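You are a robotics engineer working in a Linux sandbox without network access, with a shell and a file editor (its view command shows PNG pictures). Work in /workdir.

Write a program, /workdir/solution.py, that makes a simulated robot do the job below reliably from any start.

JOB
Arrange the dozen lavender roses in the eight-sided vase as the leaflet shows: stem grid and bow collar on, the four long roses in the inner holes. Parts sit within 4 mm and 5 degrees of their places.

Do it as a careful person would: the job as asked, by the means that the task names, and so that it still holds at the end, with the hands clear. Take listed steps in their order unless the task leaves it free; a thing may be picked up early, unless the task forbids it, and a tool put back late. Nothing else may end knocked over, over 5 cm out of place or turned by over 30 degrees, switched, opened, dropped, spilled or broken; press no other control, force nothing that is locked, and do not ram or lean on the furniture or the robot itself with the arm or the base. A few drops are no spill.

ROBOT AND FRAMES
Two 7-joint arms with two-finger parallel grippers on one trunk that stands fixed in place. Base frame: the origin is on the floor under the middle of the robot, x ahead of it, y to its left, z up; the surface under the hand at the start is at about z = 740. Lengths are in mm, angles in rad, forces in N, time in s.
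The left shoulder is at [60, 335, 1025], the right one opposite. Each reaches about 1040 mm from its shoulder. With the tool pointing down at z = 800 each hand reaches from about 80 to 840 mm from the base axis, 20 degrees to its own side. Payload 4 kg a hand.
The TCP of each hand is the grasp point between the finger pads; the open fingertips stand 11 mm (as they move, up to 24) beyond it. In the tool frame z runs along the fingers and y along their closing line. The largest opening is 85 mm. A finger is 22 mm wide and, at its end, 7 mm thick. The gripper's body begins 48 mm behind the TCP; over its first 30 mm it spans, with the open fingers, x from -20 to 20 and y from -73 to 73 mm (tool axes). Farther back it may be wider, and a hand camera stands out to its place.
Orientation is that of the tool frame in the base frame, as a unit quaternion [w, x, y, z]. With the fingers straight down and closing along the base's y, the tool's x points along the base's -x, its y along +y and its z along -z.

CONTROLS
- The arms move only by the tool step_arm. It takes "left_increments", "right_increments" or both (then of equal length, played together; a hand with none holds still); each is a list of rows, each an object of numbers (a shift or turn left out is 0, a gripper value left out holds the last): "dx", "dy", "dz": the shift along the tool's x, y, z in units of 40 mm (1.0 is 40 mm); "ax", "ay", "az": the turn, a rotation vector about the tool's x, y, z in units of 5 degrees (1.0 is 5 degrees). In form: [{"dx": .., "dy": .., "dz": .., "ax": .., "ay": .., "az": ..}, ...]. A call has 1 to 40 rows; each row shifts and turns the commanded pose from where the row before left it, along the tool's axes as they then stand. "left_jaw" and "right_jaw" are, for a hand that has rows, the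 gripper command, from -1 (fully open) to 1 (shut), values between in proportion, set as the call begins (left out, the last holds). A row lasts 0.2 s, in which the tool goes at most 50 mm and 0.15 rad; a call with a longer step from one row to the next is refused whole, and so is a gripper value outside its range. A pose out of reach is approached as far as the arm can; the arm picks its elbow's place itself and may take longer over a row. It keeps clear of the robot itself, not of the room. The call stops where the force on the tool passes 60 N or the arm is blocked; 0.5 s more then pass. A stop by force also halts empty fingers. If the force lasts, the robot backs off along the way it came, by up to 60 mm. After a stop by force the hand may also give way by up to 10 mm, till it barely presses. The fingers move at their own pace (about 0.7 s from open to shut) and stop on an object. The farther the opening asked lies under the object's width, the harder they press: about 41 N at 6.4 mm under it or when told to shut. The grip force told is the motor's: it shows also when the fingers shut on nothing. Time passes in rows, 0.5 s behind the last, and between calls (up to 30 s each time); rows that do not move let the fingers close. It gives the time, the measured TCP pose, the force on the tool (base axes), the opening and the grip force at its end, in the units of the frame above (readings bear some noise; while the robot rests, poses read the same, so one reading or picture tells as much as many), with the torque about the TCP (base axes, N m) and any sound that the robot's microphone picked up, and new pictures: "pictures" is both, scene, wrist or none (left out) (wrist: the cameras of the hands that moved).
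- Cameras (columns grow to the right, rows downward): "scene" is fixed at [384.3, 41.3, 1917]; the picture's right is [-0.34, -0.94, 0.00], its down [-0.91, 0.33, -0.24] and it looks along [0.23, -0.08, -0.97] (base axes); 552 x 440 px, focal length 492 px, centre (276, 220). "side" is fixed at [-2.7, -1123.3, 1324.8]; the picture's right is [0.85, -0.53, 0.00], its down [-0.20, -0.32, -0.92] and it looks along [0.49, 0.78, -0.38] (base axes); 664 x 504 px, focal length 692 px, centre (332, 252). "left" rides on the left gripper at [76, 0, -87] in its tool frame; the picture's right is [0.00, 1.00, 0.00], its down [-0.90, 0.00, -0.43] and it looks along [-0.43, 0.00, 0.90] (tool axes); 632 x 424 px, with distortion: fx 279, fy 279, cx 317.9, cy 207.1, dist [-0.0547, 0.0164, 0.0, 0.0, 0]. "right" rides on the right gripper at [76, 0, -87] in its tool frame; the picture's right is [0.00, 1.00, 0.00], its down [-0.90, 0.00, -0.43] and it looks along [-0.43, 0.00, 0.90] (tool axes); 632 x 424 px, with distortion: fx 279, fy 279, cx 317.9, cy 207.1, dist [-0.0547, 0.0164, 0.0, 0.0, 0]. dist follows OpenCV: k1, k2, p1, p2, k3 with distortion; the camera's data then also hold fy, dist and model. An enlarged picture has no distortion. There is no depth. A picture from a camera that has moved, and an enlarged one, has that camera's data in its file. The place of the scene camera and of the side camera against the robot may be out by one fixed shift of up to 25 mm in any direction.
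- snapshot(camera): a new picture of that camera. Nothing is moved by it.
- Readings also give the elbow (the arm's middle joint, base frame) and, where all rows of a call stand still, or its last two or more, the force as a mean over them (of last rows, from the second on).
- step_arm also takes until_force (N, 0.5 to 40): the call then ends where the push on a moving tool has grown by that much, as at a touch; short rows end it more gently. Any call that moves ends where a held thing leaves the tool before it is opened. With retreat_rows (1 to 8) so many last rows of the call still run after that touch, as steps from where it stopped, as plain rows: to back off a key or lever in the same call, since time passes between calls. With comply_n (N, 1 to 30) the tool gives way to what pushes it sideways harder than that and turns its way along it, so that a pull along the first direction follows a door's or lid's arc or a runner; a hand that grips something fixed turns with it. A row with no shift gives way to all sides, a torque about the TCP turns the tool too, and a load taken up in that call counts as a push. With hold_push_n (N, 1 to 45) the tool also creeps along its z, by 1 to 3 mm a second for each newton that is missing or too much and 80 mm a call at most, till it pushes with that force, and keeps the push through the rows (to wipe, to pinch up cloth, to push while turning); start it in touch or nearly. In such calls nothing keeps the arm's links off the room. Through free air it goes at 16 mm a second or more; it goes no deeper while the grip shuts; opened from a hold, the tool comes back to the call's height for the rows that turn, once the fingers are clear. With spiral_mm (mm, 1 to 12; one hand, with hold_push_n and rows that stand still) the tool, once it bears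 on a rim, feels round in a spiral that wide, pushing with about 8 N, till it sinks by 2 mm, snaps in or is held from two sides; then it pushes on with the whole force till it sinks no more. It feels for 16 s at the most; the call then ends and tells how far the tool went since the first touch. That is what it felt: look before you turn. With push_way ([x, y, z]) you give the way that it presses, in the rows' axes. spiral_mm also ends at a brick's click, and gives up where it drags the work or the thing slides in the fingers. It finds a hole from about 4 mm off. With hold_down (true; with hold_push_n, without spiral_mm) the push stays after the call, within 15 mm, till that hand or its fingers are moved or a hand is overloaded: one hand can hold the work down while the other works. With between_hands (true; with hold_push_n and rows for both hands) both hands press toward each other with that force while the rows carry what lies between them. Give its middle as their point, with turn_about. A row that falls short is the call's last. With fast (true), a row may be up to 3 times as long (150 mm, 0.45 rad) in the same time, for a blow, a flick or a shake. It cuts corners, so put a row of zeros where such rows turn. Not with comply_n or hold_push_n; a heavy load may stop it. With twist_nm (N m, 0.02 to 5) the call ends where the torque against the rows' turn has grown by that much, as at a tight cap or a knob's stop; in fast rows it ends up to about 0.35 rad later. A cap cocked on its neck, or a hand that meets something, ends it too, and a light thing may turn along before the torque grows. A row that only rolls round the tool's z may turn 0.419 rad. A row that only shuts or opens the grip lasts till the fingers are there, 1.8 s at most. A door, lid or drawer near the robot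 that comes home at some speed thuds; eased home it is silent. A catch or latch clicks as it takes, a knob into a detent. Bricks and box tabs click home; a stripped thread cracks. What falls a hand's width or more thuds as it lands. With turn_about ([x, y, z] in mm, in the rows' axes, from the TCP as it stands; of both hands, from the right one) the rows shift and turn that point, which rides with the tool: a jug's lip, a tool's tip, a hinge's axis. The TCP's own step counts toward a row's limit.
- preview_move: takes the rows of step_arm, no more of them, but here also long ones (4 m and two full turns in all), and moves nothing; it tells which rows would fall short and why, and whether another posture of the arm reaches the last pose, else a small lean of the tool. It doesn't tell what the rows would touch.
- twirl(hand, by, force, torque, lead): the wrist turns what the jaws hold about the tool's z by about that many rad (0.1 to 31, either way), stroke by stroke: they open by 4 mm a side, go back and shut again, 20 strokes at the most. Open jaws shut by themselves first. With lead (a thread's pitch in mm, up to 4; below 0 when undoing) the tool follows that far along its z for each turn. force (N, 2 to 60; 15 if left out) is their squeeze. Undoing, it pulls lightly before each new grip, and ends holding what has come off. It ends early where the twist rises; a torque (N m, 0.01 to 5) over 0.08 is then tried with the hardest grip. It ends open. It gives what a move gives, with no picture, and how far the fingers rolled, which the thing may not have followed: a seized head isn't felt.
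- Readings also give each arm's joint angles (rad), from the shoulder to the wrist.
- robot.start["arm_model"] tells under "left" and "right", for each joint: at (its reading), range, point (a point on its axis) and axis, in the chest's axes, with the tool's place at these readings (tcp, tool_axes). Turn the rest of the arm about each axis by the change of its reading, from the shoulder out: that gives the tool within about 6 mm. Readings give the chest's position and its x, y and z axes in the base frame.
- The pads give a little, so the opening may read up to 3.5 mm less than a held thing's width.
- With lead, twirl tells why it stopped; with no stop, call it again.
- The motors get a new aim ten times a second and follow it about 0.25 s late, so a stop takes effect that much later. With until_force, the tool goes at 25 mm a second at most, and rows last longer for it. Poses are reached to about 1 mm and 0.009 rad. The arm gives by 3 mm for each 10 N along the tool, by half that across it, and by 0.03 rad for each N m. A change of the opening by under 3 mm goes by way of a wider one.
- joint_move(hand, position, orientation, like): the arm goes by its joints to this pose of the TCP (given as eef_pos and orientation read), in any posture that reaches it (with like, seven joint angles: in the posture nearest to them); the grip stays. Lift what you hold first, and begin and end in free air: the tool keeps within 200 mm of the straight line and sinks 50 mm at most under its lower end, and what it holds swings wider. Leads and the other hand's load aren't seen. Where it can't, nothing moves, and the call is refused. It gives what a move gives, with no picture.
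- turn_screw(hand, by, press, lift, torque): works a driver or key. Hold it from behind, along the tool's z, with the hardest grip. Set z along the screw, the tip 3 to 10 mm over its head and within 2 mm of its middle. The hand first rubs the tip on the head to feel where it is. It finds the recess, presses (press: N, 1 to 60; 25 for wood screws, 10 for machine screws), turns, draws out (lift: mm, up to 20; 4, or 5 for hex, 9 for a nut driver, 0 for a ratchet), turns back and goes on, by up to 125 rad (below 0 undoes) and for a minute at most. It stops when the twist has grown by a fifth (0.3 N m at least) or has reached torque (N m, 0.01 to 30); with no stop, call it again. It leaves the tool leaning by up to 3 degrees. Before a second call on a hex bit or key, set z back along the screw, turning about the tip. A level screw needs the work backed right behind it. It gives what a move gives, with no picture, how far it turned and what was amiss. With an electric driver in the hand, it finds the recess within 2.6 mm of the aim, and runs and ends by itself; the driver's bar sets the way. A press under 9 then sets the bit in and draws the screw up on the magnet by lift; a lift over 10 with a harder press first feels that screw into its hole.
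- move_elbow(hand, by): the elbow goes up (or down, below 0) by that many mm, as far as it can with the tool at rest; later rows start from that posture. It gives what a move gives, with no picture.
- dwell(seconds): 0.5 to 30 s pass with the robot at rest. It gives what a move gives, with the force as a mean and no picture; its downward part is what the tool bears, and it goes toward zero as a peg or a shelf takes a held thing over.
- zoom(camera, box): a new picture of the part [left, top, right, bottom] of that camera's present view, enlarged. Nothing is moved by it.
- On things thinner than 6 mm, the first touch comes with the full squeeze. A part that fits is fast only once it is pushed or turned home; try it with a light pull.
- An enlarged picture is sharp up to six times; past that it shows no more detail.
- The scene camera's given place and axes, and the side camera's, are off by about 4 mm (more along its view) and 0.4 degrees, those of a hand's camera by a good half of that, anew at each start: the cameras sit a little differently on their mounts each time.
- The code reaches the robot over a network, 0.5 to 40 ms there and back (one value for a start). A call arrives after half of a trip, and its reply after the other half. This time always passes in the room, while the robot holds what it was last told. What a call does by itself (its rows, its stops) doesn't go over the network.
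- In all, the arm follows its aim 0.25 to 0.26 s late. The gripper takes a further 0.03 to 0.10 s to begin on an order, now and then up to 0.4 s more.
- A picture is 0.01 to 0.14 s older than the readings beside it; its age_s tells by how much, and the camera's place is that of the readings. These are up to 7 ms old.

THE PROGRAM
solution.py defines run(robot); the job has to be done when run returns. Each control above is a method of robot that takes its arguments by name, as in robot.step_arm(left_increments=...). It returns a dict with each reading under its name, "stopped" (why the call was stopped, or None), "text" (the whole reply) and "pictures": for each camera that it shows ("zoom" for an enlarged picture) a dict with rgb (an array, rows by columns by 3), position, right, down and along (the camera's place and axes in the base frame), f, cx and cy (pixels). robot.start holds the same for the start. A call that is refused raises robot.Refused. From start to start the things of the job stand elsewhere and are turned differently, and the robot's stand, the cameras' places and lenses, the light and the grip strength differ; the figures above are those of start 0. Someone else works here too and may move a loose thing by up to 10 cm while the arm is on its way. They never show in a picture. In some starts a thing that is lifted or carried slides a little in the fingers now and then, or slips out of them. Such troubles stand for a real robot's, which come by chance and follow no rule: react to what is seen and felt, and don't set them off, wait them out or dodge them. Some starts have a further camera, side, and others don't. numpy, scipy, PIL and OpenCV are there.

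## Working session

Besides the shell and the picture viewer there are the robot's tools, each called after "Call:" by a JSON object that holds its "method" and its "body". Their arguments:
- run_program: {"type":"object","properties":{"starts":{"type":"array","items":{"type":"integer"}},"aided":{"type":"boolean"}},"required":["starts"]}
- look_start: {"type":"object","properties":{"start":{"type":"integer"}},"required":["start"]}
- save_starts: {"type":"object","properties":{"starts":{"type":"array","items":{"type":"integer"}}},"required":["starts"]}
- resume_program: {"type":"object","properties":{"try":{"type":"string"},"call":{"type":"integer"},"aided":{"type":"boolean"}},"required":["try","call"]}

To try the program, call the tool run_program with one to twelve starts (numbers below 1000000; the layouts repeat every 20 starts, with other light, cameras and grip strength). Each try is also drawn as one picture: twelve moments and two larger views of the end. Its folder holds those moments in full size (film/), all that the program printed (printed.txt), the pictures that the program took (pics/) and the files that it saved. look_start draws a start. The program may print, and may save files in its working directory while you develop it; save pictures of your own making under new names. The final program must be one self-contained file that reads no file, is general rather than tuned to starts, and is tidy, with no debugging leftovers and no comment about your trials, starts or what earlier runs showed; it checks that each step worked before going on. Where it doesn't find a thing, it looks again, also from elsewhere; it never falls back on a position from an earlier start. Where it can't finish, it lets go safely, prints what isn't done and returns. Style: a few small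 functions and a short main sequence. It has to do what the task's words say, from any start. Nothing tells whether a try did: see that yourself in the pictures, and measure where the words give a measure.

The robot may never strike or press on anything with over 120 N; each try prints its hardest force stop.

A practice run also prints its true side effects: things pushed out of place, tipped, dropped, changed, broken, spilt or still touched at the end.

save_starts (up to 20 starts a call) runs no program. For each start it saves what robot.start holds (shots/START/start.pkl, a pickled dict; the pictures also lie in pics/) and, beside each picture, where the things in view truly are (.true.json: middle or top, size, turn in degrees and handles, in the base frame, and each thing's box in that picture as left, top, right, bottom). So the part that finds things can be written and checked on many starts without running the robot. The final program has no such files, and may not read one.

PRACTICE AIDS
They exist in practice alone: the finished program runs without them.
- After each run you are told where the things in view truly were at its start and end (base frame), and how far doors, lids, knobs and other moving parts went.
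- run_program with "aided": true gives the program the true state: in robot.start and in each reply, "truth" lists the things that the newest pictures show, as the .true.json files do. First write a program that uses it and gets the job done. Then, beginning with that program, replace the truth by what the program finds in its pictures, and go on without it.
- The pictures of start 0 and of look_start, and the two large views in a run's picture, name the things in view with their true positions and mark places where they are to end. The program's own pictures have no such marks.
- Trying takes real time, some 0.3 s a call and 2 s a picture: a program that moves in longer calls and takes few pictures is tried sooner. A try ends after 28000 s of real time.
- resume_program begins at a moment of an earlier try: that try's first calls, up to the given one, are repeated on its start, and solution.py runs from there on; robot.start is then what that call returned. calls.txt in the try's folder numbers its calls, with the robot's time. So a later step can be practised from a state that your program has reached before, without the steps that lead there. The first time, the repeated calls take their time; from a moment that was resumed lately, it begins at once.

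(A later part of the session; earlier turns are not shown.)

```bash
cd /workdir && ls && cat build.sh && cat src/a_head* && cat src/b_arm*
```

```text
bak022
bak028
bak031
bak032
brief.sh
build.sh
dbg.py
dev_end.py
dress_exp.txt
dv.py
e1.py
ed.py
ends.py
exp1.py
exp2.py
exp3.py
exp4.py
kin.py
lib.py
lib0.py
log.sh
mock.py
mont.py
picof.py
pics
runs
shots
show_truth.py
sim.py
solution.py
src
start0
t1.py
t10.py
t11.py
t12.py
t13.py
t14.py
t15.py
t16.py
t17.py
t18.py
t19.py
t2.py
t20.py
t21.py
t22.py
t23.py
t24.py
t25.py
t26.py
t27.py
t28.py
t29.py
t3.py
t30.py
t31.py
t32.py
t33.py
t4.py
t5.py
t6.py
t7.py
t8.py
t9.py
track_hook.txt
vis.py
why.py
#!/bin/bash
# ./build.sh [dev [stop_step [state.pkl]]]
cd /workdir; cat src/[a-y]_*.py > solution.py; cp solution.py lib.py
if [ "$1" = dev ]; then
  echo "_STOP = ${2:-99}; _RESUME = '$([ -n "$3" ] && base64 -w0 $3)'" >> solution.py
  cat src/z_dev.py >> solution.py
fi
python3 -c "import solution"
"""Arrange a dozen roses in the eight-sided vase: stem grid, bow collar, long roses, short roses.

Lengths are in mm. Angles are in degrees, joint angles and rotation vectors in rad.
A pose is a 4 x 4 matrix in the base frame.
"""
from contextlib import suppress
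from dataclasses import dataclass, replace
from itertools import chain, product

import cv2
import numpy as np
from scipy.optimize import least_squares
from scipy.spatial.transform import Rotation

inverse = np.linalg.inv
X, Y, Z = np.eye(3)
TABLE = 740.0
FINGERTIP = 24.0                # beyond the TCP, with the jaws nearly shut
STEM_RADIUS = 3.4
LONG, SHORT = 699.0, 499.0


class Setback(Exception):
    """A step did not work out."""


# ---------------------------------------------------------------- geometry

def shift(offset):
    pose = np.eye(4)
    pose[:3, 3] = offset
    return pose


def turn(axis, degrees=np.degrees(1)):
    pose = np.eye(4)
    pose[:3, :3] = Rotation.from_rotvec(np.multiply(axis, np.radians(degrees))).as_matrix()
    return pose


def nudge(six):
    """The pose given by a shift and a rotation vector."""
    return shift(six[:3]) @ turn(six[3:])


def frame(origin, x, z):
    """The pose at origin with this x axis, and its z axis as near to z as can be."""
    pose = shift(origin)
    y = unit(np.cross(z, x))
    pose[:3, :3] = np.c_[unit(x), y, np.cross(unit(x), y)]
    return pose


def place(pose):
    return pose[..., :3, 3]


def carry(pose, points):
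    return np.asarray(points) @ pose[:3, :3].T + place(pose)


def unit(vectors):
    return vectors / np.maximum(norm(vectors)[..., None], 1e-9)


def norm(vectors):
    return np.linalg.norm(vectors, axis=-1)


def bearing(vector):
    return np.degrees(np.arctan2(vector[1], vector[0]))


def lean(pose):
    return np.degrees(np.arccos(np.clip(pose[2, 2], -1, 1)))


def wrap(angle, period=360):
    return (angle + period / 2) % period - period / 2


def above(pose, height):
    return shift(height * Z) @ pose


def behind(pose, distance):
    return pose @ shift(-distance * Z)


def nearest_turn(pose, period, axis, heading):
    """The pose turned by whole periods so that one of its axes comes nearest to a heading."""
    return pose @ turn(Z, period * round(wrap(heading - bearing(pose[:3, :3] @ axis)) / period))


def close_to(pose, other, distance, degrees):
    angle = np.degrees(Rotation.from_matrix((inverse(pose) @ other)[:3, :3]).magnitude())
    return norm(place(pose) - place(other)) < distance and angle < degrees


# ---------------------------------------------------------------- arms

DOWN = turn(Y, 180)
CAMERA = shift([76, 0, -87]) @ turn(Y, -25.5) @ turn(Z, 90)
# Balls (x, y, z, radius) in the tool frame that cover wrist, cameras and the shut gripper, fingers last.
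HAND = np.array([[0, 0, -250, 50], [0, 0, -195, 48], [0, 0, -145, 48], [55, 25, -160, 30], [55, -25, -160, 30],
                 [0, 0, -100, 44], [80, 0, -95, 32], [0, 48, -66, 20], [0, -48, -66, 20], [0, 32, -46, 18],
                 [0, -32, -46, 18], [0, 18, -24, 18], [0, -18, -24, 18], [0, 0, 5, 15]], float)
OPEN_FINGERS = np.array([[0, y, z, 18] for y in (58, -58) for z in (-5, -45, -85)], float)
LINKS = 12                      # so many balls cover upper arm and forearm
LOW_ELBOW = 55                  # from this swivel on
SHORT_HOP = 0.25                # while no joint turns by more, the tool goes nearly straight
EASY = np.array([-0.6, 0.8, -1.0, 1.5, 0, 1.2, 1.4])     # elbow up and out, wrist mid-range


def gaps_to_posts(balls, posts):
    """The least distance from balls (..., n, 4) to each upright cylinder (x, y, radius, bottom, top)."""
    x, y, z, radius = np.moveaxis(balls.astype(np.float32), -1, 0)[..., None]
    px, py, girth, bottom, top = posts.astype(np.float32).T
    out, over = np.hypot(x - px, y - py) - girth, np.maximum(bottom - z, z - top)
    gap = np.hypot(np.maximum(out, 0), np.maximum(over, 0)) + np.minimum(np.maximum(out, over), 0)
    return (gap - radius).min(-2)


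def posts_around(balls):
    x, y, z, radius = balls.T
    return np.c_[x, y, radius, z - radius, z + radius]


def carry_balls(pose, balls):
    return np.c_[carry(pose, balls[:, :3]), balls[:, 3]]


class Arm:
    """One arm: its readings, its kinematics and moves that keep clear of the room."""

    def __init__(self, cell, name):
        self.cell, self.name, self.side = cell, name, 1 if name == "left" else -1
        model, axes = cell.state["arm_model"][name], np.array(cell.state["chest axes"])
        chest = np.array(cell.state["chest position"])
        self.zero = np.array(model["at"])
        self.low, self.high = np.array(model["range"]).T + [[0.1], [-0.1]]
        self.points, self.axes = model["point"] @ axes + chest, unit(model["axis"] @ axes)
        tool = model["tool_axes"] @ axes
        self.tool = frame(model["tcp"] @ axes + chest, tool[0], tool[2])
        self.lens = View(cell.state["pictures"][name])
        self.bias, self.mount = np.zeros(3), np.eye(4)      # corrections to its readings and its camera
        self.aim = self.pose                                # as last commanded
        self.source = []                                    # the poses over and at the last grasp
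        self.held, self.load = None, OPEN_FINGERS           # the held thing's pose and balls in the tool frame
        self.random = np.random.default_rng(0)

    def reading(self, what):
        return np.array(self.cell.state[f"{self.name}_{what}"], float)

    @property
    def pose(self):
        spin = Rotation.from_quat(np.roll(self.reading("orientation"), -1))
        return shift(self.reading("eef_pos") + self.bias) @ turn(spin.as_rotvec())

    @property
    def other(self):
        return self.cell.arms[-self.side]

    def hold(self, pose, balls):
        """Note how a thing, covered by these balls, sits in the hand."""
        self.held, self.load = pose, carry_balls(pose, balls)

    def holding(self):
        if self.reading("gripper_width") < 1.5:
            self.held, self.load = None, OPEN_FINGERS
        return self.held is not None

    def look(self, point=None, radius=120):
        """A new picture from this hand's camera; with a point, enlarged to that radius around it."""
        if point is None:
            picture = self.cell.robot.snapshot(camera=self.name)["pictures"][self.name]
        else:
            self.lens.pose = self.pose @ CAMERA
            corner = self.lens.pose[:3, :3] @ [1.5 * radius, radius, 0]
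            box = np.clip(self.lens.pixels([point - corner, point + corner]), 0, self.lens.logs.shape[1::-1])
            picture = self.cell.robot.zoom(camera=self.name, box=box.astype(int).ravel().tolist())["pictures"]["zoom"]
        return View(picture, self.bias, self.mount, self.lens.tint)

    def chain(self, postures):
        """Tool poses, joint places and joint axes for rows of joint angles."""
        moved = np.tile(np.eye(4), (len(postures), 1, 1))
        points, axes = [], []
        for point, axis, angle in zip(self.points, self.axes, (postures - self.zero).T):
            points.append(moved[:, :3, :3] @ point + place(moved))
            axes.append(moved[:, :3, :3] @ axis)
            moved[:, :3, :3] = moved[:, :3, :3] @ Rotation.from_rotvec(np.outer(angle, axis)).as_matrix()
            moved[:, :3, 3] = points[-1] - moved[:, :3, :3] @ point
        return moved @ self.tool, np.stack(points, 1), np.stack(axes, 1)

    def solve(self, pose, postures):
        """Draw each posture to the pose; also tell which ones got there."""
        for _ in range(25):
            tool, points, axes = self.chain(postures)
            twist = Rotation.from_matrix(pose[..., :3, :3] @ tool[:, :3, :3].transpose(0, 2, 1))
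            miss = np.c_[(place(pose) - place(tool)) / 300, twist.as_rotvec()]
            slope = np.concatenate([np.cross(axes, place(tool)[:, None] - points) / 300, axes], 2)
            damped = slope.transpose(0, 2, 1) @ slope + 0.003 * np.eye(6)
            step = (slope @ np.linalg.solve(damped, miss[..., None]))[..., 0]
            step /= np.maximum(1, 2 * np.abs(step).max(1))[:, None]
            postures = np.clip(postures + step, self.low, self.high)
        return postures, np.abs(miss).max(1) < 0.005

    def swivel(self, postures):
        """How far the elbow is swung from straight up, about the line from shoulder to wrist."""
        shoulder, elbow, wrist = np.moveaxis(self.chain(postures)[1][:, 1::2], 1, 0)
        level, swung = (unit(np.cross(wrist - shoulder, way)) for way in (Z, elbow - shoulder))
        return np.degrees(np.arccos(np.clip((level * swung).sum(1), -1, 1)))

    def balls(self, postures):
        """Balls that cover upper arm, forearm, hand and load."""
        tool, points, _ = self.chain(postures)
        upper = np.linspace(points[:, 1], points[:, 3], 7, axis=1)
        fore = np.linspace(points[:, 3], points[:, 5], 6, axis=1)[:, 1:]
        held = np.r_[HAND, self.load]
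        hand = held[:, :3] @ tool[:, :3, :3].transpose(0, 2, 1) + place(tool)[:, None]
        radii = np.tile(np.r_[[58] * 7, [52] * 5, held[:, 3]], (len(postures), 1))
        return np.dstack([np.concatenate([upper, fore, hand], 1), radii])

    def posts(self):
        return posts_around(self.balls(self.reading("joint angles")[None])[0])

    def gaps(self, postures, posts):
        """How far each posture keeps from each post and, lastly, the load from the arm's own links."""
        balls = self.balls(postures)
        links, load = balls[:, :LINKS, None], balls[:, None, LINKS + len(HAND):]
        own = norm(links[..., :3] - load[..., :3]) - links[..., 3] - load[..., 3]
        return np.c_[gaps_to_posts(balls[:, 2:], posts), own.min((1, 2), initial=999)]

    def postures_for(self, poses, posts):
        """Postures at the first pose that lead on through the others, with their costs."""
        now = self.reading("joint angles")
        seeds = np.r_[[now], np.clip(self.random.normal(EASY, 1, (100, 7)), self.low, self.high)]
        first, good = self.solve(poses[0], seeds)
        first = last = first[good & (first[:, 1] > 0) & (first[:, 5] > 0) & (self.swivel(first) < 90)]
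        if not len(first):
            return []
        cost = 0.3 * norm(first - now) + 0.4 * norm(first - EASY)
        cost += np.maximum(0, self.swivel(first) - LOW_ELBOW) / 30
        least_room = 8 if self.cell.setbacks < 4 else -8        # balls and posts are generous
        for pose in poses:
            postures, good = self.solve(pose, last)
            if pose is poses[0]:
                room = self.gaps(postures, posts).min(1)
            else:       # from here on, fingers and load are meant to meet the work
                room = gaps_to_posts(self.balls(postures)[:, 2:LINKS + len(HAND) - 3], posts).min(1)
            slack = np.minimum(postures - self.low, self.high - postures).min(1)
            slack = np.minimum(slack, postures[:, 5])
            cost += np.maximum(0, 50 - room) / 25 + 6 * np.maximum(0, 0.25 - slack)
            cost[~good | (room < least_room) | (np.abs(postures - last).max(1) > 1.0)] = np.inf
            last = postures
        return [(cost[i], first[i]) for i in np.argsort(cost)[:3] if np.isfinite(cost[i])]

    def detours(self, ends, stops):
        """Ways between two postures over some stops near the straight line of the tool, shortest first."""
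        start, goal = self.chain(ends)[0]
        twist = Rotation.from_matrix((inverse(start) @ goal)[:3, :3]).as_rotvec()
        shares = np.sort(np.c_[np.tile([0, 1], (300, 1)), self.random.random((300, stops))])
        ways = ends[0] + shares[..., None] * (ends[1] - ends[0])
        spread = self.random.uniform(0.1, 1, (len(ways), 1))
        for stop in range(1, stops + 1):
            offsets = spread * self.random.normal([0, 0, 150, 0, 0, 0], [130] * 3 + [0.5] * 3, (len(ways), 6))
            poses = [shift(share * (place(goal) - place(start)) + offset[:3]) @ start @ turn(share * twist + offset[3:])
                     for share, offset in zip(shares[:200, stop], offsets)]
            ways[:, stop] += spread * self.random.normal(0, 0.5, (len(ways), 7))
            ways[:200, stop] = self.solve(np.array(poses), ways[:200, stop])[0]
        ways = np.clip(ways, self.low, self.high)
        fine = np.concatenate([np.linspace(ways[:, i], ways[:, i + 1], 5) for i in range(stops + 1)])
        balls = self.balls(fine.reshape(-1, 7)).reshape(*fine.shape[:2], -1, 4)
        swivels = self.swivel(fine.reshape(-1, 7)).reshape(fine.shape[:2]).max(0)
        return ways[np.argsort(norm(np.diff(balls, axis=0)).max(2).sum(0) + 15 * np.maximum(swivels, LOW_ELBOW))]

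    def route(self, goal, posts):
        """A short clear way through joint space to the goal, or None."""
        ends = np.array([self.reading("joint angles"), goal])
        gaps_at_ends = self.gaps(ends, posts)

        def clear(a, b, step):
            postures = np.linspace(a, b, 2 + int(np.abs(a - b).max() / step))
            allowed = gaps_at_ends - 4 + 35 * np.abs(postures[:, None] - ends).max(2)[..., None]
            return (self.gaps(postures, posts) > np.minimum(allowed.min(1), 35)).all()

        for stops in (0, *(1, 2, 3) * min(1 + self.cell.setbacks, 3)):
            for way in self.detours(ends, stops) if stops else [ends]:
                if all(clear(a, b, step) for step in (0.3, 0.03) for a, b in zip(way, way[1:])):
                    return way
        return None

    def swing(self, posture, pose):
        """Go by the joints; tells whether that could be done. Asked for a low elbow, they may turn the arm over."""
        if self.swivel(posture[None])[0] > LOW_ELBOW + 5:
            return False
        orientation = np.roll(Rotation.from_matrix(pose[:3, :3]).as_quat(), 1)
        try:
            self.cell.state = self.cell.robot.joint_move(hand=self.name, position=(place(pose) - self.bias).tolist(),
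                                                         orientation=orientation.tolist(), like=posture.tolist())
        except self.cell.robot.Refused:
            return False
        self.arrive(pose)
        return True

    def follow(self, way, pose, hop):
        """Go along a way through joint space and end exactly at the pose: in long swings, or else in short glides."""
        stops = np.concatenate([np.linspace(a, b, 2 + int(np.abs(a - b).max() / hop))[1:]
                                for a, b in zip(way, way[1:])])
        for last, posture, aim in zip([way[0], *stops], stops, [*self.chain(stops)[0][:-1], pose]):
            if hop == SHORT_HOP:
                self.glide(aim, 200)
            elif not self.swing(posture, aim):
                self.follow([last, posture], aim, SHORT_HOP)

    def travel(self, choices):
        """Go to the best of the choices, each (cost, poses to pass in turn). Gives the poses chosen."""
        posts = np.r_[self.cell.posts(), self.other.posts()]
        whims = min(self.cell.setbacks, 3) * self.random.random(len(choices))       # a new attempt goes another way
        choices, ranked = [(price + whim, poses) for (price, poses), whim in zip(choices, whims)], []
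        for price, poses in sorted(choices, key=lambda choice: choice[0]):
            if len(ranked) > 5 and price > ranked[0][0]:
                break
            ranked += [(price + cost, posture, poses) for cost, posture in self.postures_for(poses, posts)]
            ranked.sort(key=lambda entry: entry[0])
        for _, posture, poses in ranked[:8]:
            way = self.route(posture, np.r_[posts, [[0, 0, 3000, 0, TABLE + 60]]])
            if way is not None:
                self.follow(way, poses[0], 0.7 if self.holding() else 1.1)
                return poses
        raise Setback(f"the {self.name} arm finds no clear way")

    def step(self, rows, **options):
        self.cell.state = self.cell.robot.step_arm(**{f"{self.name}_increments": rows}, **options)

    def glide(self, pose, speed=100, touch=None):
        """Go straight to the pose. With touch (N), stop at that push and tell whether it came."""
        offset = place(pose) - place(self.aim)
        twist = Rotation.from_matrix((inverse(self.aim) @ pose)[:3, :3]).as_rotvec()
        count = int(np.clip(np.ceil(max(5 * norm(offset) / speed, norm(twist) / 0.08)), 1, 40))
        rows = []
        for i in range(count):
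            axes = (self.aim @ turn(twist * i / count))[:3, :3]
            row = np.r_[offset @ axes / 40, np.degrees(twist) / 5] / count
            rows.append(dict(zip(("dx", "dy", "dz", "ax", "ay", "az"), row.tolist())))
        self.step(rows, **({"until_force": touch} if touch else {}))
        return self.arrive(pose)

    def arrive(self, pose):
        """Check that the last move got to the pose, or else ended at a touch; tells whether it did the latter."""
        stopped, short = self.cell.state["stopped"], not close_to(self.pose, pose, 8, 5)
        self.aim = self.pose if stopped or short else pose
        if stopped and "as was asked" in stopped:
            return True
        if stopped or short:
            raise Setback(stopped or f"the {self.name} arm falls short")
        return False

    def feed(self, poses, touch):
        """Take the held thing through these poses, making up for each miss. Tells whether it touched on the way."""
        mend = np.zeros(3)
        for pose in poses:
            if self.glide(shift(mend) @ pose @ inverse(self.held), 25, touch):
                return True
            mend += 0.6 * (place(pose) - place(self.pose @ self.held))
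        return False

    def jaws(self, width):
        """Set the opening; gives the opening reached."""
        self.step([{}], **{f"{self.name}_jaw": 1 - 2 * width / 85})
        return self.reading("gripper_width")

    def release(self, width):
        self.jaws(width)
        self.held, self.load = None, OPEN_FINGERS
```

```bash
cd /workdir && cat src/e_job*
```

```text
# ---------------------------------------------------------------- the work cell

# Upright cylinders (x, y, radius, bottom, top) to keep out of. The room's are given from the vase.
TRUNK = [[60, 330, 55, 0, 980], [60, -330, 55, 0, 980], [-20, 0, 45, 0, 2500]]
ROOM = np.array([[9520, 0, 9000, 0, 2500]]                                            # wall and sill
                + [[470, y, 110, 0, 1030] for y in range(-140, 200, 80)]              # leaflet
                + [[x, 660, 110, 0, 1030] for x in range(-230, 130, 80)], float)      # neighbouring leaflet
VASE_BODY = np.array([[0, 0, 62, 0, 120], [0, 0, 72, 120, 180], [0, 0, 84, 180, 235]])
DEPTH = 187.0                   # from a hole's mouth to the floor of the vase


class Cell:
    """The robot, and what is known of the arrangement so far."""

    def __init__(self, robot):
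        self.robot, self.state = robot, robot.start
        self.arms = {1: Arm(self, "left"), -1: Arm(self, "right")}
        between_hands = np.mean([place(arm.pose) for arm in self.arms.values()], 0)
        between_hands[2] = TABLE + VASE.height
        self.crown = VASE       # what shows at the top of the vase; top is its pose if it had no play
        self.top = max((match_part(arm.lens, VASE, between_hands, 350) for arm in self.arms.values()),
                       key=lambda entry: entry[0])[1]
        self.middle = np.r_[place(self.top)[:2], TABLE]
        self.planted = set()
        self.setbacks = 0       # in the present step

    def lead_arm(self, side=None):
        """The arm that holds something, else that of the side; with no side, they take turns as setbacks mount."""
        arm = self.arms[side or (1 if self.setbacks % 4 < 2 else -1)]
        return arm.other if arm.other.holding() else arm

    def stem_in(self, hole):
        """The pose of a rose that stands in this hole."""
        return self.top @ HOLES[hole][1] @ frame(-DEPTH * Z, Z, X)

    def posts(self):
        vase = VASE_BODY + np.r_[place(self.top)[:2], 0, TABLE, TABLE]
        roses = [carry_balls(self.stem_in(hole), rose_balls(HOLES[hole][0], DEPTH + 20)) for hole in self.planted]
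        return np.vstack([vase, TRUNK, ROOM + np.r_[self.middle[:2], 0, 0, 0], *map(posts_around, roses)])


def aim_camera(arm, target, heading, tilt, distance, roll=90):
    """Point the hand's camera at the target, about along that heading and that far tilted from straight down."""
    swings = [swing for swing in range(-180, 180, 20) if abs(swing) * tilt <= 1500]
    arm.travel([(abs(swing) * tilt / 1000 + abs(tip) / 8 + abs(back) / 40,
                 [shift(target) @ turn(Z, heading + swing) @ turn(Y, -tilt - tip) @ DOWN @ turn(Z, roll)
                  @ shift(-(distance + back) * Z) @ inverse(CAMERA)])
                for swing, tip, back in product(swings, (0, 8, -8), (0, 40, -40))])
    if arm.reading("gripper_width") < 80 and not arm.holding():
        arm.jaws(85)


def park(arm):
    """Take the hand out of the other one's way."""
    spot = arm.cell.middle + [-60, arm.side * 440, 370]
    if norm(place(arm.pose) - spot) > 100:
        arm.travel([(abs(yaw) / 90 + ahead / 80, [shift(spot + ahead * X) @ turn(Z, arm.side * (yaw - 90)) @ DOWN])
                    for yaw, ahead in product((0, 45, -45, 90, -90), (0, 80))])


def overviews(arm, spots):
    """Pictures from above these spots of the table, given from its middle."""
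    for x, y in spots:
        try:
            aim_camera(arm, arm.cell.middle + [x, y * arm.side, 0], 0, 0, 480)
        except Setback:
            continue
        yield arm.look()


def measure_part(arm, part, rough):
    """Look closely at a part that is about at this pose, and give its exact pose."""
    aim_camera(arm, place(rough), -50 * arm.side, 50 if arm.cell.planted else 0, 280)
    pose, share = see_part(arm.look(place(rough)), part, rough)
    if share < 0.45:
        raise Setback(f"the {part.name} is not where it should be")
    return pose


def sightings(arm, part):
    """Matches of the part in ever more pictures of the table."""
    def match(view):
        return match_part(view, part, arm.cell.middle + part.height * Z, 450)

    at_once = [match(arm.look()), match(View(arm.cell.robot.snapshot(camera="scene")["pictures"]["scene"]))]
    yield from sorted(at_once, key=lambda entry: -entry[0])
    yield from map(match, overviews(arm, [(0, -50), (250, 0), (50, 250), (50, -300)]))


def seek_part(arm, part, last_seen=()):
    """Search for a part, first where it was last seen, and measure it."""
    park(arm.other)
    for rough in chain(last_seen, (pose for score, pose in sightings(arm, part) if score > 0.25)):
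        with suppress(Setback):
            return measure_part(arm, part, rough)
    raise Setback(f"the {part.name} is not to be found")


def calibrate(cell):
    """From views of the grid, find how the hands' cameras sit and make the arms' readings agree."""
    found = []
    for arm in (cell.arms[-1], cell.arms[1]):
        grid, views = seek_part(arm, GRID), []
        for heading, tilt, distance in ((-20, 35, 190), (20, 20, 180), (85, 15, 380), (135, 25, 230), (85, 60, 260)):
            aim_camera(arm, place(grid), -heading * arm.side, tilt, distance)
            views.append(arm.look(place(grid), 95))
        mount, grid, miss = fit_mount(views, [see_part(view, GRID, grid, ANYHOW)[0] for view in views])
        found.append(place(grid))
        if miss > 2 or norm(found[-1] - found[0]) > 6:
            raise Setback("the views of the grid disagree")
        arm.mount = mount
        arm.bias = np.r_[found[0][:2], TABLE + GRID.height] - found[-1]


def locate_vase(arm, play=0):
    """Find where the vase stands. A change within the play, in mm and degrees, does not count."""
    cell = arm.cell
    seen = nearest_turn(seek_part(arm, cell.crown, [cell.top]), cell.crown.period, X, bearing(cell.top[:, 0]))
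    if not close_to(seen, cell.top, play, play):
        cell.top = seen


def stand_watch(arm):
    """Put the hand's camera where it sees the top of the vase and what the other hand brings there."""
    aim_camera(arm, place(arm.cell.top) + [-42, -156 * arm.side, 106], -38 * arm.side, 66, 330)


def check_vase(arm):
    """From its watch, the hand makes sure of the vase's place. Gives the pose that it sees the top in."""
    cell = arm.cell
    seen, share = see_part(arm.look(place(cell.top), 70), cell.crown, cell.top)
    if share < 0.3 or not close_to(seen, cell.top, 5.5, 4):
        locate_vase(arm)
        raise Setback("the vase has been moved")
    return seen


def take(arm, grasp, over, opening, width):
    """Come down on a grasp, shut the jaws on something about that wide and lift it. Gives the pose it gripped in."""
    blocked = arm.glide(grasp, 25, touch=5) and place(arm.pose)[2] > place(grasp)[2] + 4
    if blocked or abs(arm.jaws(0) - width) > 3:
        arm.jaws(opening)
        arm.glide(over)
        raise Setback("the grasp missed")
    arm.source = [over, arm.pose]
    arm.glide(above(grasp, 30), 40)
    arm.glide(over)
    return arm.source[1]


def put_back(arm, offset=0 * Y):
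    """Lay the held thing down where it came from, or that far from there."""
    width = arm.reading("gripper_width")
    over, grasp = (shift(offset) @ pose for pose in arm.source)
    if not close_to(arm.aim, arm.source[0], 10, 5):
        arm.travel([(0, [over, grasp])])
    arm.glide(over)
    arm.glide(grasp, 25, touch=5)
    arm.release(width + 12)
    arm.glide(over)


def check_hold(arm, name):
    if not arm.holding():
        raise Setback(f"the {name} slipped out")


# ---------------------------------------------------------------- grid and collar

# Each grasp: its cost and its pose in the part's frame. On the rim, the camera had best be over the bow.
KNOB_GRASPS = [(0, shift((FINGERTIP + 3) * Z) @ turn(Z, yaw) @ DOWN) for yaw in range(0, 360, 15)]
RIM_GRASPS = [(abs(abs(angle) - 60) / 30 + ((angle > 0) == flip) + abs(tilt) / 8,
               turn(Z, angle) @ shift([0, 73, -12]) @ turn(Y, tilt) @ shift(FINGERTIP * Z) @ turn(Z, 180 * flip) @ DOWN)
              for angle, flip, tilt in product(np.arange(-127.5, 130, 15), (False, True), (0, 20, -20))]
RING = np.c_[circle(60, 12, (0, 0, -18))[:, 0], [32] * 12]      # balls that cover either part


def pick_part(arm, part, pose, seat, grasps, width):
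    """Lift the part by a grasp that also serves at its seat."""
    choices = [(cost + later, [above(pose @ grasp, 120), pose @ grasp]) for cost, grasp in grasps
               for later, _ in arm.postures_for([above(seat @ grasp, 110)], arm.cell.posts())[:1]]
    over, grasp = arm.travel(choices)
    arm.jaws(width + 12)
    arm.glide(above(grasp, 45))
    seen, share = fit_part([arm.look()], part, pose, SHIFTED, (6, 4, 3))
    if share < 0.25 or not close_to(seen, pose, 4, 1):
        arm.glide(over)
        raise Setback(f"the {part.name} has been moved")
    arm.hold(inverse(take(arm, grasp, over, width + 12, width)) @ pose, RING)


def measure_held_part(arm, part):
    """Let both hands' cameras tell how the part sits in the fingers."""
    check_hold(arm, part.name)
    expected, views = arm.held, [arm.look(), arm.other.look(place(arm.pose @ arm.held))]
    slides = [shift(arm.random.normal([0, 0, 12], [3, 0, 3])) @ turn(Y, pivot) @ shift(-12 * Z)
              for pivot in range(-42, 43)]
    pose, share = max((fit_part(views[:1], part, arm.pose @ slide @ expected, ANYHOW, (20, 12, 7, 5, 4))
                       for slide in slides), key=lambda fit: fit[1])
    if share < 0.35:
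        put_back(arm)
        raise Setback(f"the {part.name} sat badly in the fingers")
    pose = nearest_turn(pose, part.period, X, bearing((arm.pose @ expected)[:, 0]))
    arm.hold(inverse(arm.pose) @ fit_part(views, part, pose, ANYHOW)[0], RING)
    if not close_to(arm.held, expected, 30, 7):
        raise Setback(f"the {part.name} has turned in the fingers")


def set_down(arm, part, seat, stop, opening):
    """Lower the held part onto its seat and let go, at a touch or that high over it."""
    aim_camera(arm.other, place(seat), 80 * arm.side, 58, 390)
    check_hold(arm, part.name)
    arm.travel([(0, [above(seat, height) @ inverse(arm.held) for height in (100, 50)])])
    check_vase(arm.other)
    measure_held_part(arm, part)
    with suppress(Setback):         # what slips out here drops onto the seat
        arm.glide(above(seat, 60) @ inverse(arm.held))
        arm.feed([above(seat, height) for height in (45, 30, 18, stop)], 6)
    arm.release(opening)
    arm.glide(above(arm.aim, 80))


def fit_grid(cell):
    def seat_for(grid):
        return nearest_turn(above(cell.top, MOUTHS.height - VASE.height), 45, X, bearing(grid[:, 0]))

    arm = cell.lead_arm()
    if not arm.holding():
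        locate_vase(arm)
        grid = seek_part(arm, GRID)
        pick_part(arm, GRID, grid, seat_for(grid), KNOB_GRASPS, 17)
    seat = seat_for(arm.source[1] @ arm.held)
    set_down(arm, GRID, seat, -4, 45)
    grid = seek_part(arm, replace(GRID, height=MOUTHS.height), [seat])
    if abs(place(grid)[2] - TABLE - MOUTHS.height) > 3:
        pick_part(arm, GRID, grid, seat, KNOB_GRASPS, 17)
        raise Setback("the stem grid sat askew")
    cell.top, cell.crown = seat, MOUTHS


def adjust_collar(arm, collar, seat):
    """Turn the seated collar with the fingertips against an end of the bow, or else centre it by its wall."""
    angle = np.clip(bearing((inverse(collar) @ seat)[:, 0]), -20, 20)
    if abs(angle) > 2.5:
        stroke = [collar @ turn(Z, by) @ shift([-47 * np.sign(angle), -88, 0]) for by in (-8 * np.sign(angle), angle)]
    else:
        off = 90 + np.clip(wrap(bearing(place(inverse(seat) @ collar)) - 90), -130, 130)      # clear of the bow
        stroke = [seat @ turn(Z, off) @ shift(out * X) for out in (101, 91)]
    start, end = (above(pose, FINGERTIP - 14) for pose in stroke)
    over, start, end = arm.travel([(0, [pose @ turn(Z, yaw) @ DOWN for pose in (above(start, 100), start, end)])
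                                   for yaw in (0, 180)])
    arm.jaws(0)
    if not arm.glide(start, 25, touch=5):
        arm.glide(end, 10, touch=5)
        arm.glide(start)
    arm.glide(over)


def fit_collar(cell):
    def landing(collar):
        """Where no hand can turn it all the way, the collar goes on a quarter turn short and is pushed round."""
        short = cell.setbacks > 3 and cell.setbacks % 2 == 0
        return seat @ turn(Z, 90 * short * np.sign(bearing((inverse(seat) @ collar)[:, 0])))

    arm = cell.lead_arm()
    for slack in np.linspace(2.3, 3.5, 12):
        seat = nearest_turn(above(cell.top, 2.5), 90, -Y, 180)
        if arm.holding():
            set_down(arm, COLLAR, landing(arm.source[1] @ arm.held), 4, 26)
            locate_vase(arm, play=3)
            continue
        collar = seek_part(arm, COLLAR, [seat])
        if not close_to(collar, seat, 7, 181):
            pick_part(arm, COLLAR, collar, landing(collar), RIM_GRASPS, 14.5)
        elif close_to(above(collar, place(seat)[2] - place(collar)[2]), seat, slack, 3):
            return
        else:
            adjust_collar(arm, collar, seat)
    raise Setback("the bow collar sits askew")


# ---------------------------------------------------------------- planting roses

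ASIDE, HOVER = 160.0, 35.0      # a stem's end comes to its hole from this far out, this high over it
SAG = 0.5                       # a rose leans this much farther out once it is let go
LEAST_REACH = DEPTH + 50        # a stem must reach this far out of the fingers


def stem_grasp(rose, along, roll):
    """A grasp from above, that far from the cut end, with the fingertips just clear of the table."""
    point = carry(rose.pose, along * X)
    depth = np.clip(point[2] - TABLE - 2.5 - 0.3 * abs(roll), 4, 13)
    return frame(point, rose.pose[:3, 0], -Z) @ turn(X, roll) @ shift((depth - FINGERTIP) * Z)


def grasp_options(arm, roses, length):
    """The ways to take a rose of this length: (cost, rose, distance from its cut end, roll of the hand)."""
    best = 385 if length == LONG else 305
    for rose in roses:
        if rose.length != length:
            continue
        aside = (carry(rose.pose, best * X) - place(arm.cell.top))[1] * arm.side
        askew = abs(rose.pose[1, 0])                        # such a one would lie on top of the others
        for along in np.r_[best, length - LEAFY - 18:120:-35]:
            gap = min([other.gap(carry(rose.pose, along * X)) for other in roses if other is not rose] + [24])
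            cost = abs(aside) / 100 + 9 * (aside < 0) - 5 * askew + (24 - gap) / 2 + abs(along - best) / 40
            for roll in (0, 12, -12, 24, -24):
                yield cost + abs(roll) / 10 + 9 * (along < LEAST_REACH), rose, along, roll


def seek_rose(arm, length):
    """Search the table for a rose of this length and go over it. Gives the rose and how to take it."""
    cell = arm.cell
    aim_camera(arm, cell.middle + [80, 320 * arm.side, 0], 90 * arm.side, 20, 470)
    for view in chain([arm.look()], overviews(arm, [(0, 280), (250, 280), (80, 480), (-230, 80), (280, 50)])):
        options = list(grasp_options(arm, find_roses(view, cell.middle), length))
        choices = [(cost, [behind(stem_grasp(*how), back) for back in (120, 60, 0)]) for cost, *how in options]
        if choices:
            stand_watch(arm.other)
            chosen = arm.travel(choices)
            return next(option[1:] for option, choice in zip(options, choices) if choice[1] is chosen)
        park(arm.other)
    raise Setback("a rose is not to be found")


def pick_rose(arm, length):
    """Lift a rose of this length by its stem."""
    rose, along, roll = seek_rose(arm, length)
    over = arm.aim
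    arm.jaws(19)
    arm.glide(behind(over, -70))
    stem = trace_stem(arm.look(), rose.pose @ shift((along - 120) * X), 150, 4)
    if stem is None:
        arm.glide(over)
        raise Setback("the rose has been moved")
    rose = Rose(length, stem @ shift(carry(inverse(stem), place(rose.pose))[0] * X))
    grasp = stem_grasp(rose, along, roll)
    arm.glide(behind(grasp, 30))
    held = inverse(take(arm, grasp, over, 19, 6.3)) @ rose.pose
    arm.hold(frame(place(held) * [1, 0, 1], held[:3, 0] * [1, 0, 1], -Z), rose_balls(length))
    if along < LEAST_REACH:
        put_back(arm, 100 * arm.side * Y)
        raise Setback("the rose lay too near the vase")
    seen = see_held_rose(arm)
    if seen is not None and not close_to(seen, arm.held, np.inf, 7):
        put_back(arm)
        raise Setback("the rose has tipped in the fingers")


def see_held_rose(arm):
    """How the rose sits in the fingers, as the other hand's camera sees it, or None."""
    check_hold(arm, "rose")
    plane = arm.pose @ arm.held @ turn(X, 90)
    stem = trace_stem(arm.other.look(carry(plane, 110 * X), 180), plane, norm(place(arm.held)), 35)
    return None if stem is None else inverse(arm.pose) @ stem @ turn(X, -90)


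def measure_rose(arm, length):
    expected, seen = arm.held, see_held_rose(arm)
    if seen is None or abs(norm(place(seen)) - norm(place(expected))) > 30:
        put_back(arm)
        raise Setback("the rose sat badly in the fingers")
    arm.hold(seen, rose_balls(length))
    if not close_to(seen, expected, 60, 7):
        raise Setback("the rose has turned in the fingers")


def feed_stem(arm, entry, seat):
    """Feed the hovering stem into its hole and on down; tells whether it reached the floor, else it hovers again.

    entry and seat are the stem's poses at the mouth: as that was seen, and with the grid drawn to its place.
    """
    if not stem_shows(arm.other.look(carry(entry, 40 * X), 80), entry, HOVER + 10):
        return False
    touched = False
    with suppress(Setback):
        touched = arm.feed([entry @ shift(height * X) for height in (20, 6, -20)] + [seat @ shift(-(DEPTH + 25) * X)], 4.5)
    if touched and place(inverse(seat) @ arm.pose @ arm.held)[0] < 20 - DEPTH or not arm.holding():
        return True
    arm.glide(entry @ shift(HOVER * X) @ inverse(arm.held), 50)
    return False


def insert_rose(arm, hole):
    """Bring the held rose over its hole, stand it in the vase and let go."""
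    cell, (length, mouth) = arm.cell, HOLES[hole]

    def stem(top, height, out):
        return top @ mouth @ turn(Y, -SAG) @ frame(height * Z, Z, out @ (top @ mouth)[:3, :3])

    choices = []
    for heading in arm.side * np.arange(55, 140, 7):
        out = carry(turn(Z, heading), X)
        poses = [stem(cell.top, height, out) @ inverse(arm.held) for height in np.linspace(HOVER, -DEPTH, 5)]
        cost = abs(wrap(heading - bearing((cell.top @ mouth)[:, 0]))) / 40
        choices.append((cost, [shift(ASIDE * out) @ poses[0]] + poses))
    outside, hover = arm.travel(choices)[:2]
    out = unit(place(outside) - place(hover))
    seen = check_vase(arm.other)
    measure_rose(arm, length)
    arm.glide(stem(seen, HOVER, out) @ inverse(arm.held))
    if not feed_stem(arm, stem(seen, 0, out), stem(seen if cell.setbacks else cell.top, 0, out)):
        arm.glide(shift(ASIDE * out + 15 * Z) @ arm.aim)
        raise Setback("the stem did not go down its hole")
    arm.release(18)
    cell.planted.add(hole)
    arm.glide(shift(ASIDE * out) @ arm.aim)


def plant_rose(cell, hole):
    arm = cell.lead_arm(side_of(cell, hole))
    if arm.holding() or hole in cell.planted:
        stand_watch(arm.other)
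    else:
        pick_rose(arm, HOLES[hole][0])
    if hole not in cell.planted:
        insert_rose(arm, hole)
    if not stem_shows(arm.other.look(place(cell.top) + 30 * Z, 80), cell.stem_in(hole), DEPTH + 20):
        check_vase(arm.other)
        cell.planted.remove(hole)
        raise Setback("the rose does not stand in its hole")


def side_of(cell, hole):
    return 1 if wrap(bearing((cell.top @ HOLES[hole][1])[:3, 0]) + 5) > 0 else -1


def planting_order(cell):
    """Long roses first; on each side first the holes that the hand must reach past their neighbours."""
    def rank(hole):
        length, mouth = HOLES[hole]
        ahead, aside = (cell.top @ mouth)[:2, 0]
        return -length, side_of(cell, hole) * (-1 if length == LONG else 1), abs(aside) - 0.2 * ahead
    return sorted(range(len(HOLES)), key=rank)


def askew_blooms(cell, slack):
    """See from two sides which long roses lean from their places: the bloom's offset for each such hole."""
    stand_watch(cell.arms[-1])
    check_vase(cell.arms[-1])
    blooms = [carry(cell.stem_in(hole), (LONG - BLOOM_RADIUS) * X) for hole in range(4)]
    views = []
    for arm in cell.arms.values():
        aim_camera(arm, np.mean(blooms, 0), -55 * arm.side, 50, 290, roll=-90)
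        views.append(arm.look(np.mean(blooms, 0), 100))
    offsets = [bloom_offset(views, bloom) for bloom in blooms]
    return {hole: offset for hole, offset in enumerate(offsets) if norm(offset) > slack}


def straighten_rose(cell, hole, offset):
    """Take a long rose whose bloom is that far off under its leaves, lift it a little and set it down straight."""
    arm, stem = cell.arms[side_of(cell, hole)], cell.stem_in(hole)
    up, mouth = stem[:3, 0], shift(carry(stem, DEPTH * X))
    choices = []
    for heading, pitch in product(arm.side * np.arange(55, 140, 7), (14, 19)):
        level = frame(carry(stem, (LONG - LEAFY - 20) * X), up, carry(turn(Z, heading), -X))
        askew, straight = (mouth @ turn(np.cross(up, share * offset) / (LONG - DEPTH)) @ inverse(mouth)
                           @ behind(level @ turn(Y, -pitch), 14) for share in (1, -0.35))
        choices.append((abs(wrap(heading - bearing(up))) / 40, [behind(askew, 120), askew, straight]))
    outside, askew, straight = arm.travel(choices)
    arm.jaws(22)
    with suppress(Setback):
        if not arm.glide(askew, 25, touch=4):
            arm.jaws(0)
            for pose, lift in ((askew, 5), (straight, 5), (straight, -8)):
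                arm.glide(shift(lift * up) @ pose, 15, touch=4.5)
            arm.glide(above(arm.aim, -1.2))
    arm.jaws(22)
    arm.glide(outside)


def dress_roses(cell):
    """The long roses have play in their holes and are jostled by the short ones: set them straight."""
    askew = askew_blooms(cell, 6)
    for slack in np.linspace(6, 9, 6):
        if not askew:
            return
        for hole, offset in askew.items():
            with suppress(Setback):
                straighten_rose(cell, hole, offset)
        askew = askew_blooms(cell, slack)
    if askew:
        print(f"Not done: {len(askew)} of the long roses will not stand quite straight.")


# ---------------------------------------------------------------- the job

def persist(step, cell, *details):
    """Try a step till it works out."""
    name = step.__name__.replace("_", " ")
    for cell.setbacks in range(12):
        try:
            return step(cell, *details)
        except (Setback, cell.robot.Refused) as setback:
            print(f"{name}: {setback}")
    raise Setback(name)


def withdraw(cell):
    """Lay down what is still held, and take the hands clear."""
    for arm in sorted(cell.arms.values(), key=Arm.holding):
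        if arm.holding():
            put_back(arm)
        park(arm)


def run(robot):
    cell = Cell(robot)
    try:
        persist(calibrate, cell)
        persist(fit_grid, cell)
        persist(fit_collar, cell)
        for hole in planting_order(cell):
            persist(plant_rose, cell, hole)
        persist(dress_roses, cell)
    except Setback as step:
        print(f"Not done: '{step}' and what follows it; {len(cell.planted)} of {len(HOLES)} roses are in the vase.")
    with suppress(Setback):
        persist(withdraw, cell)
```

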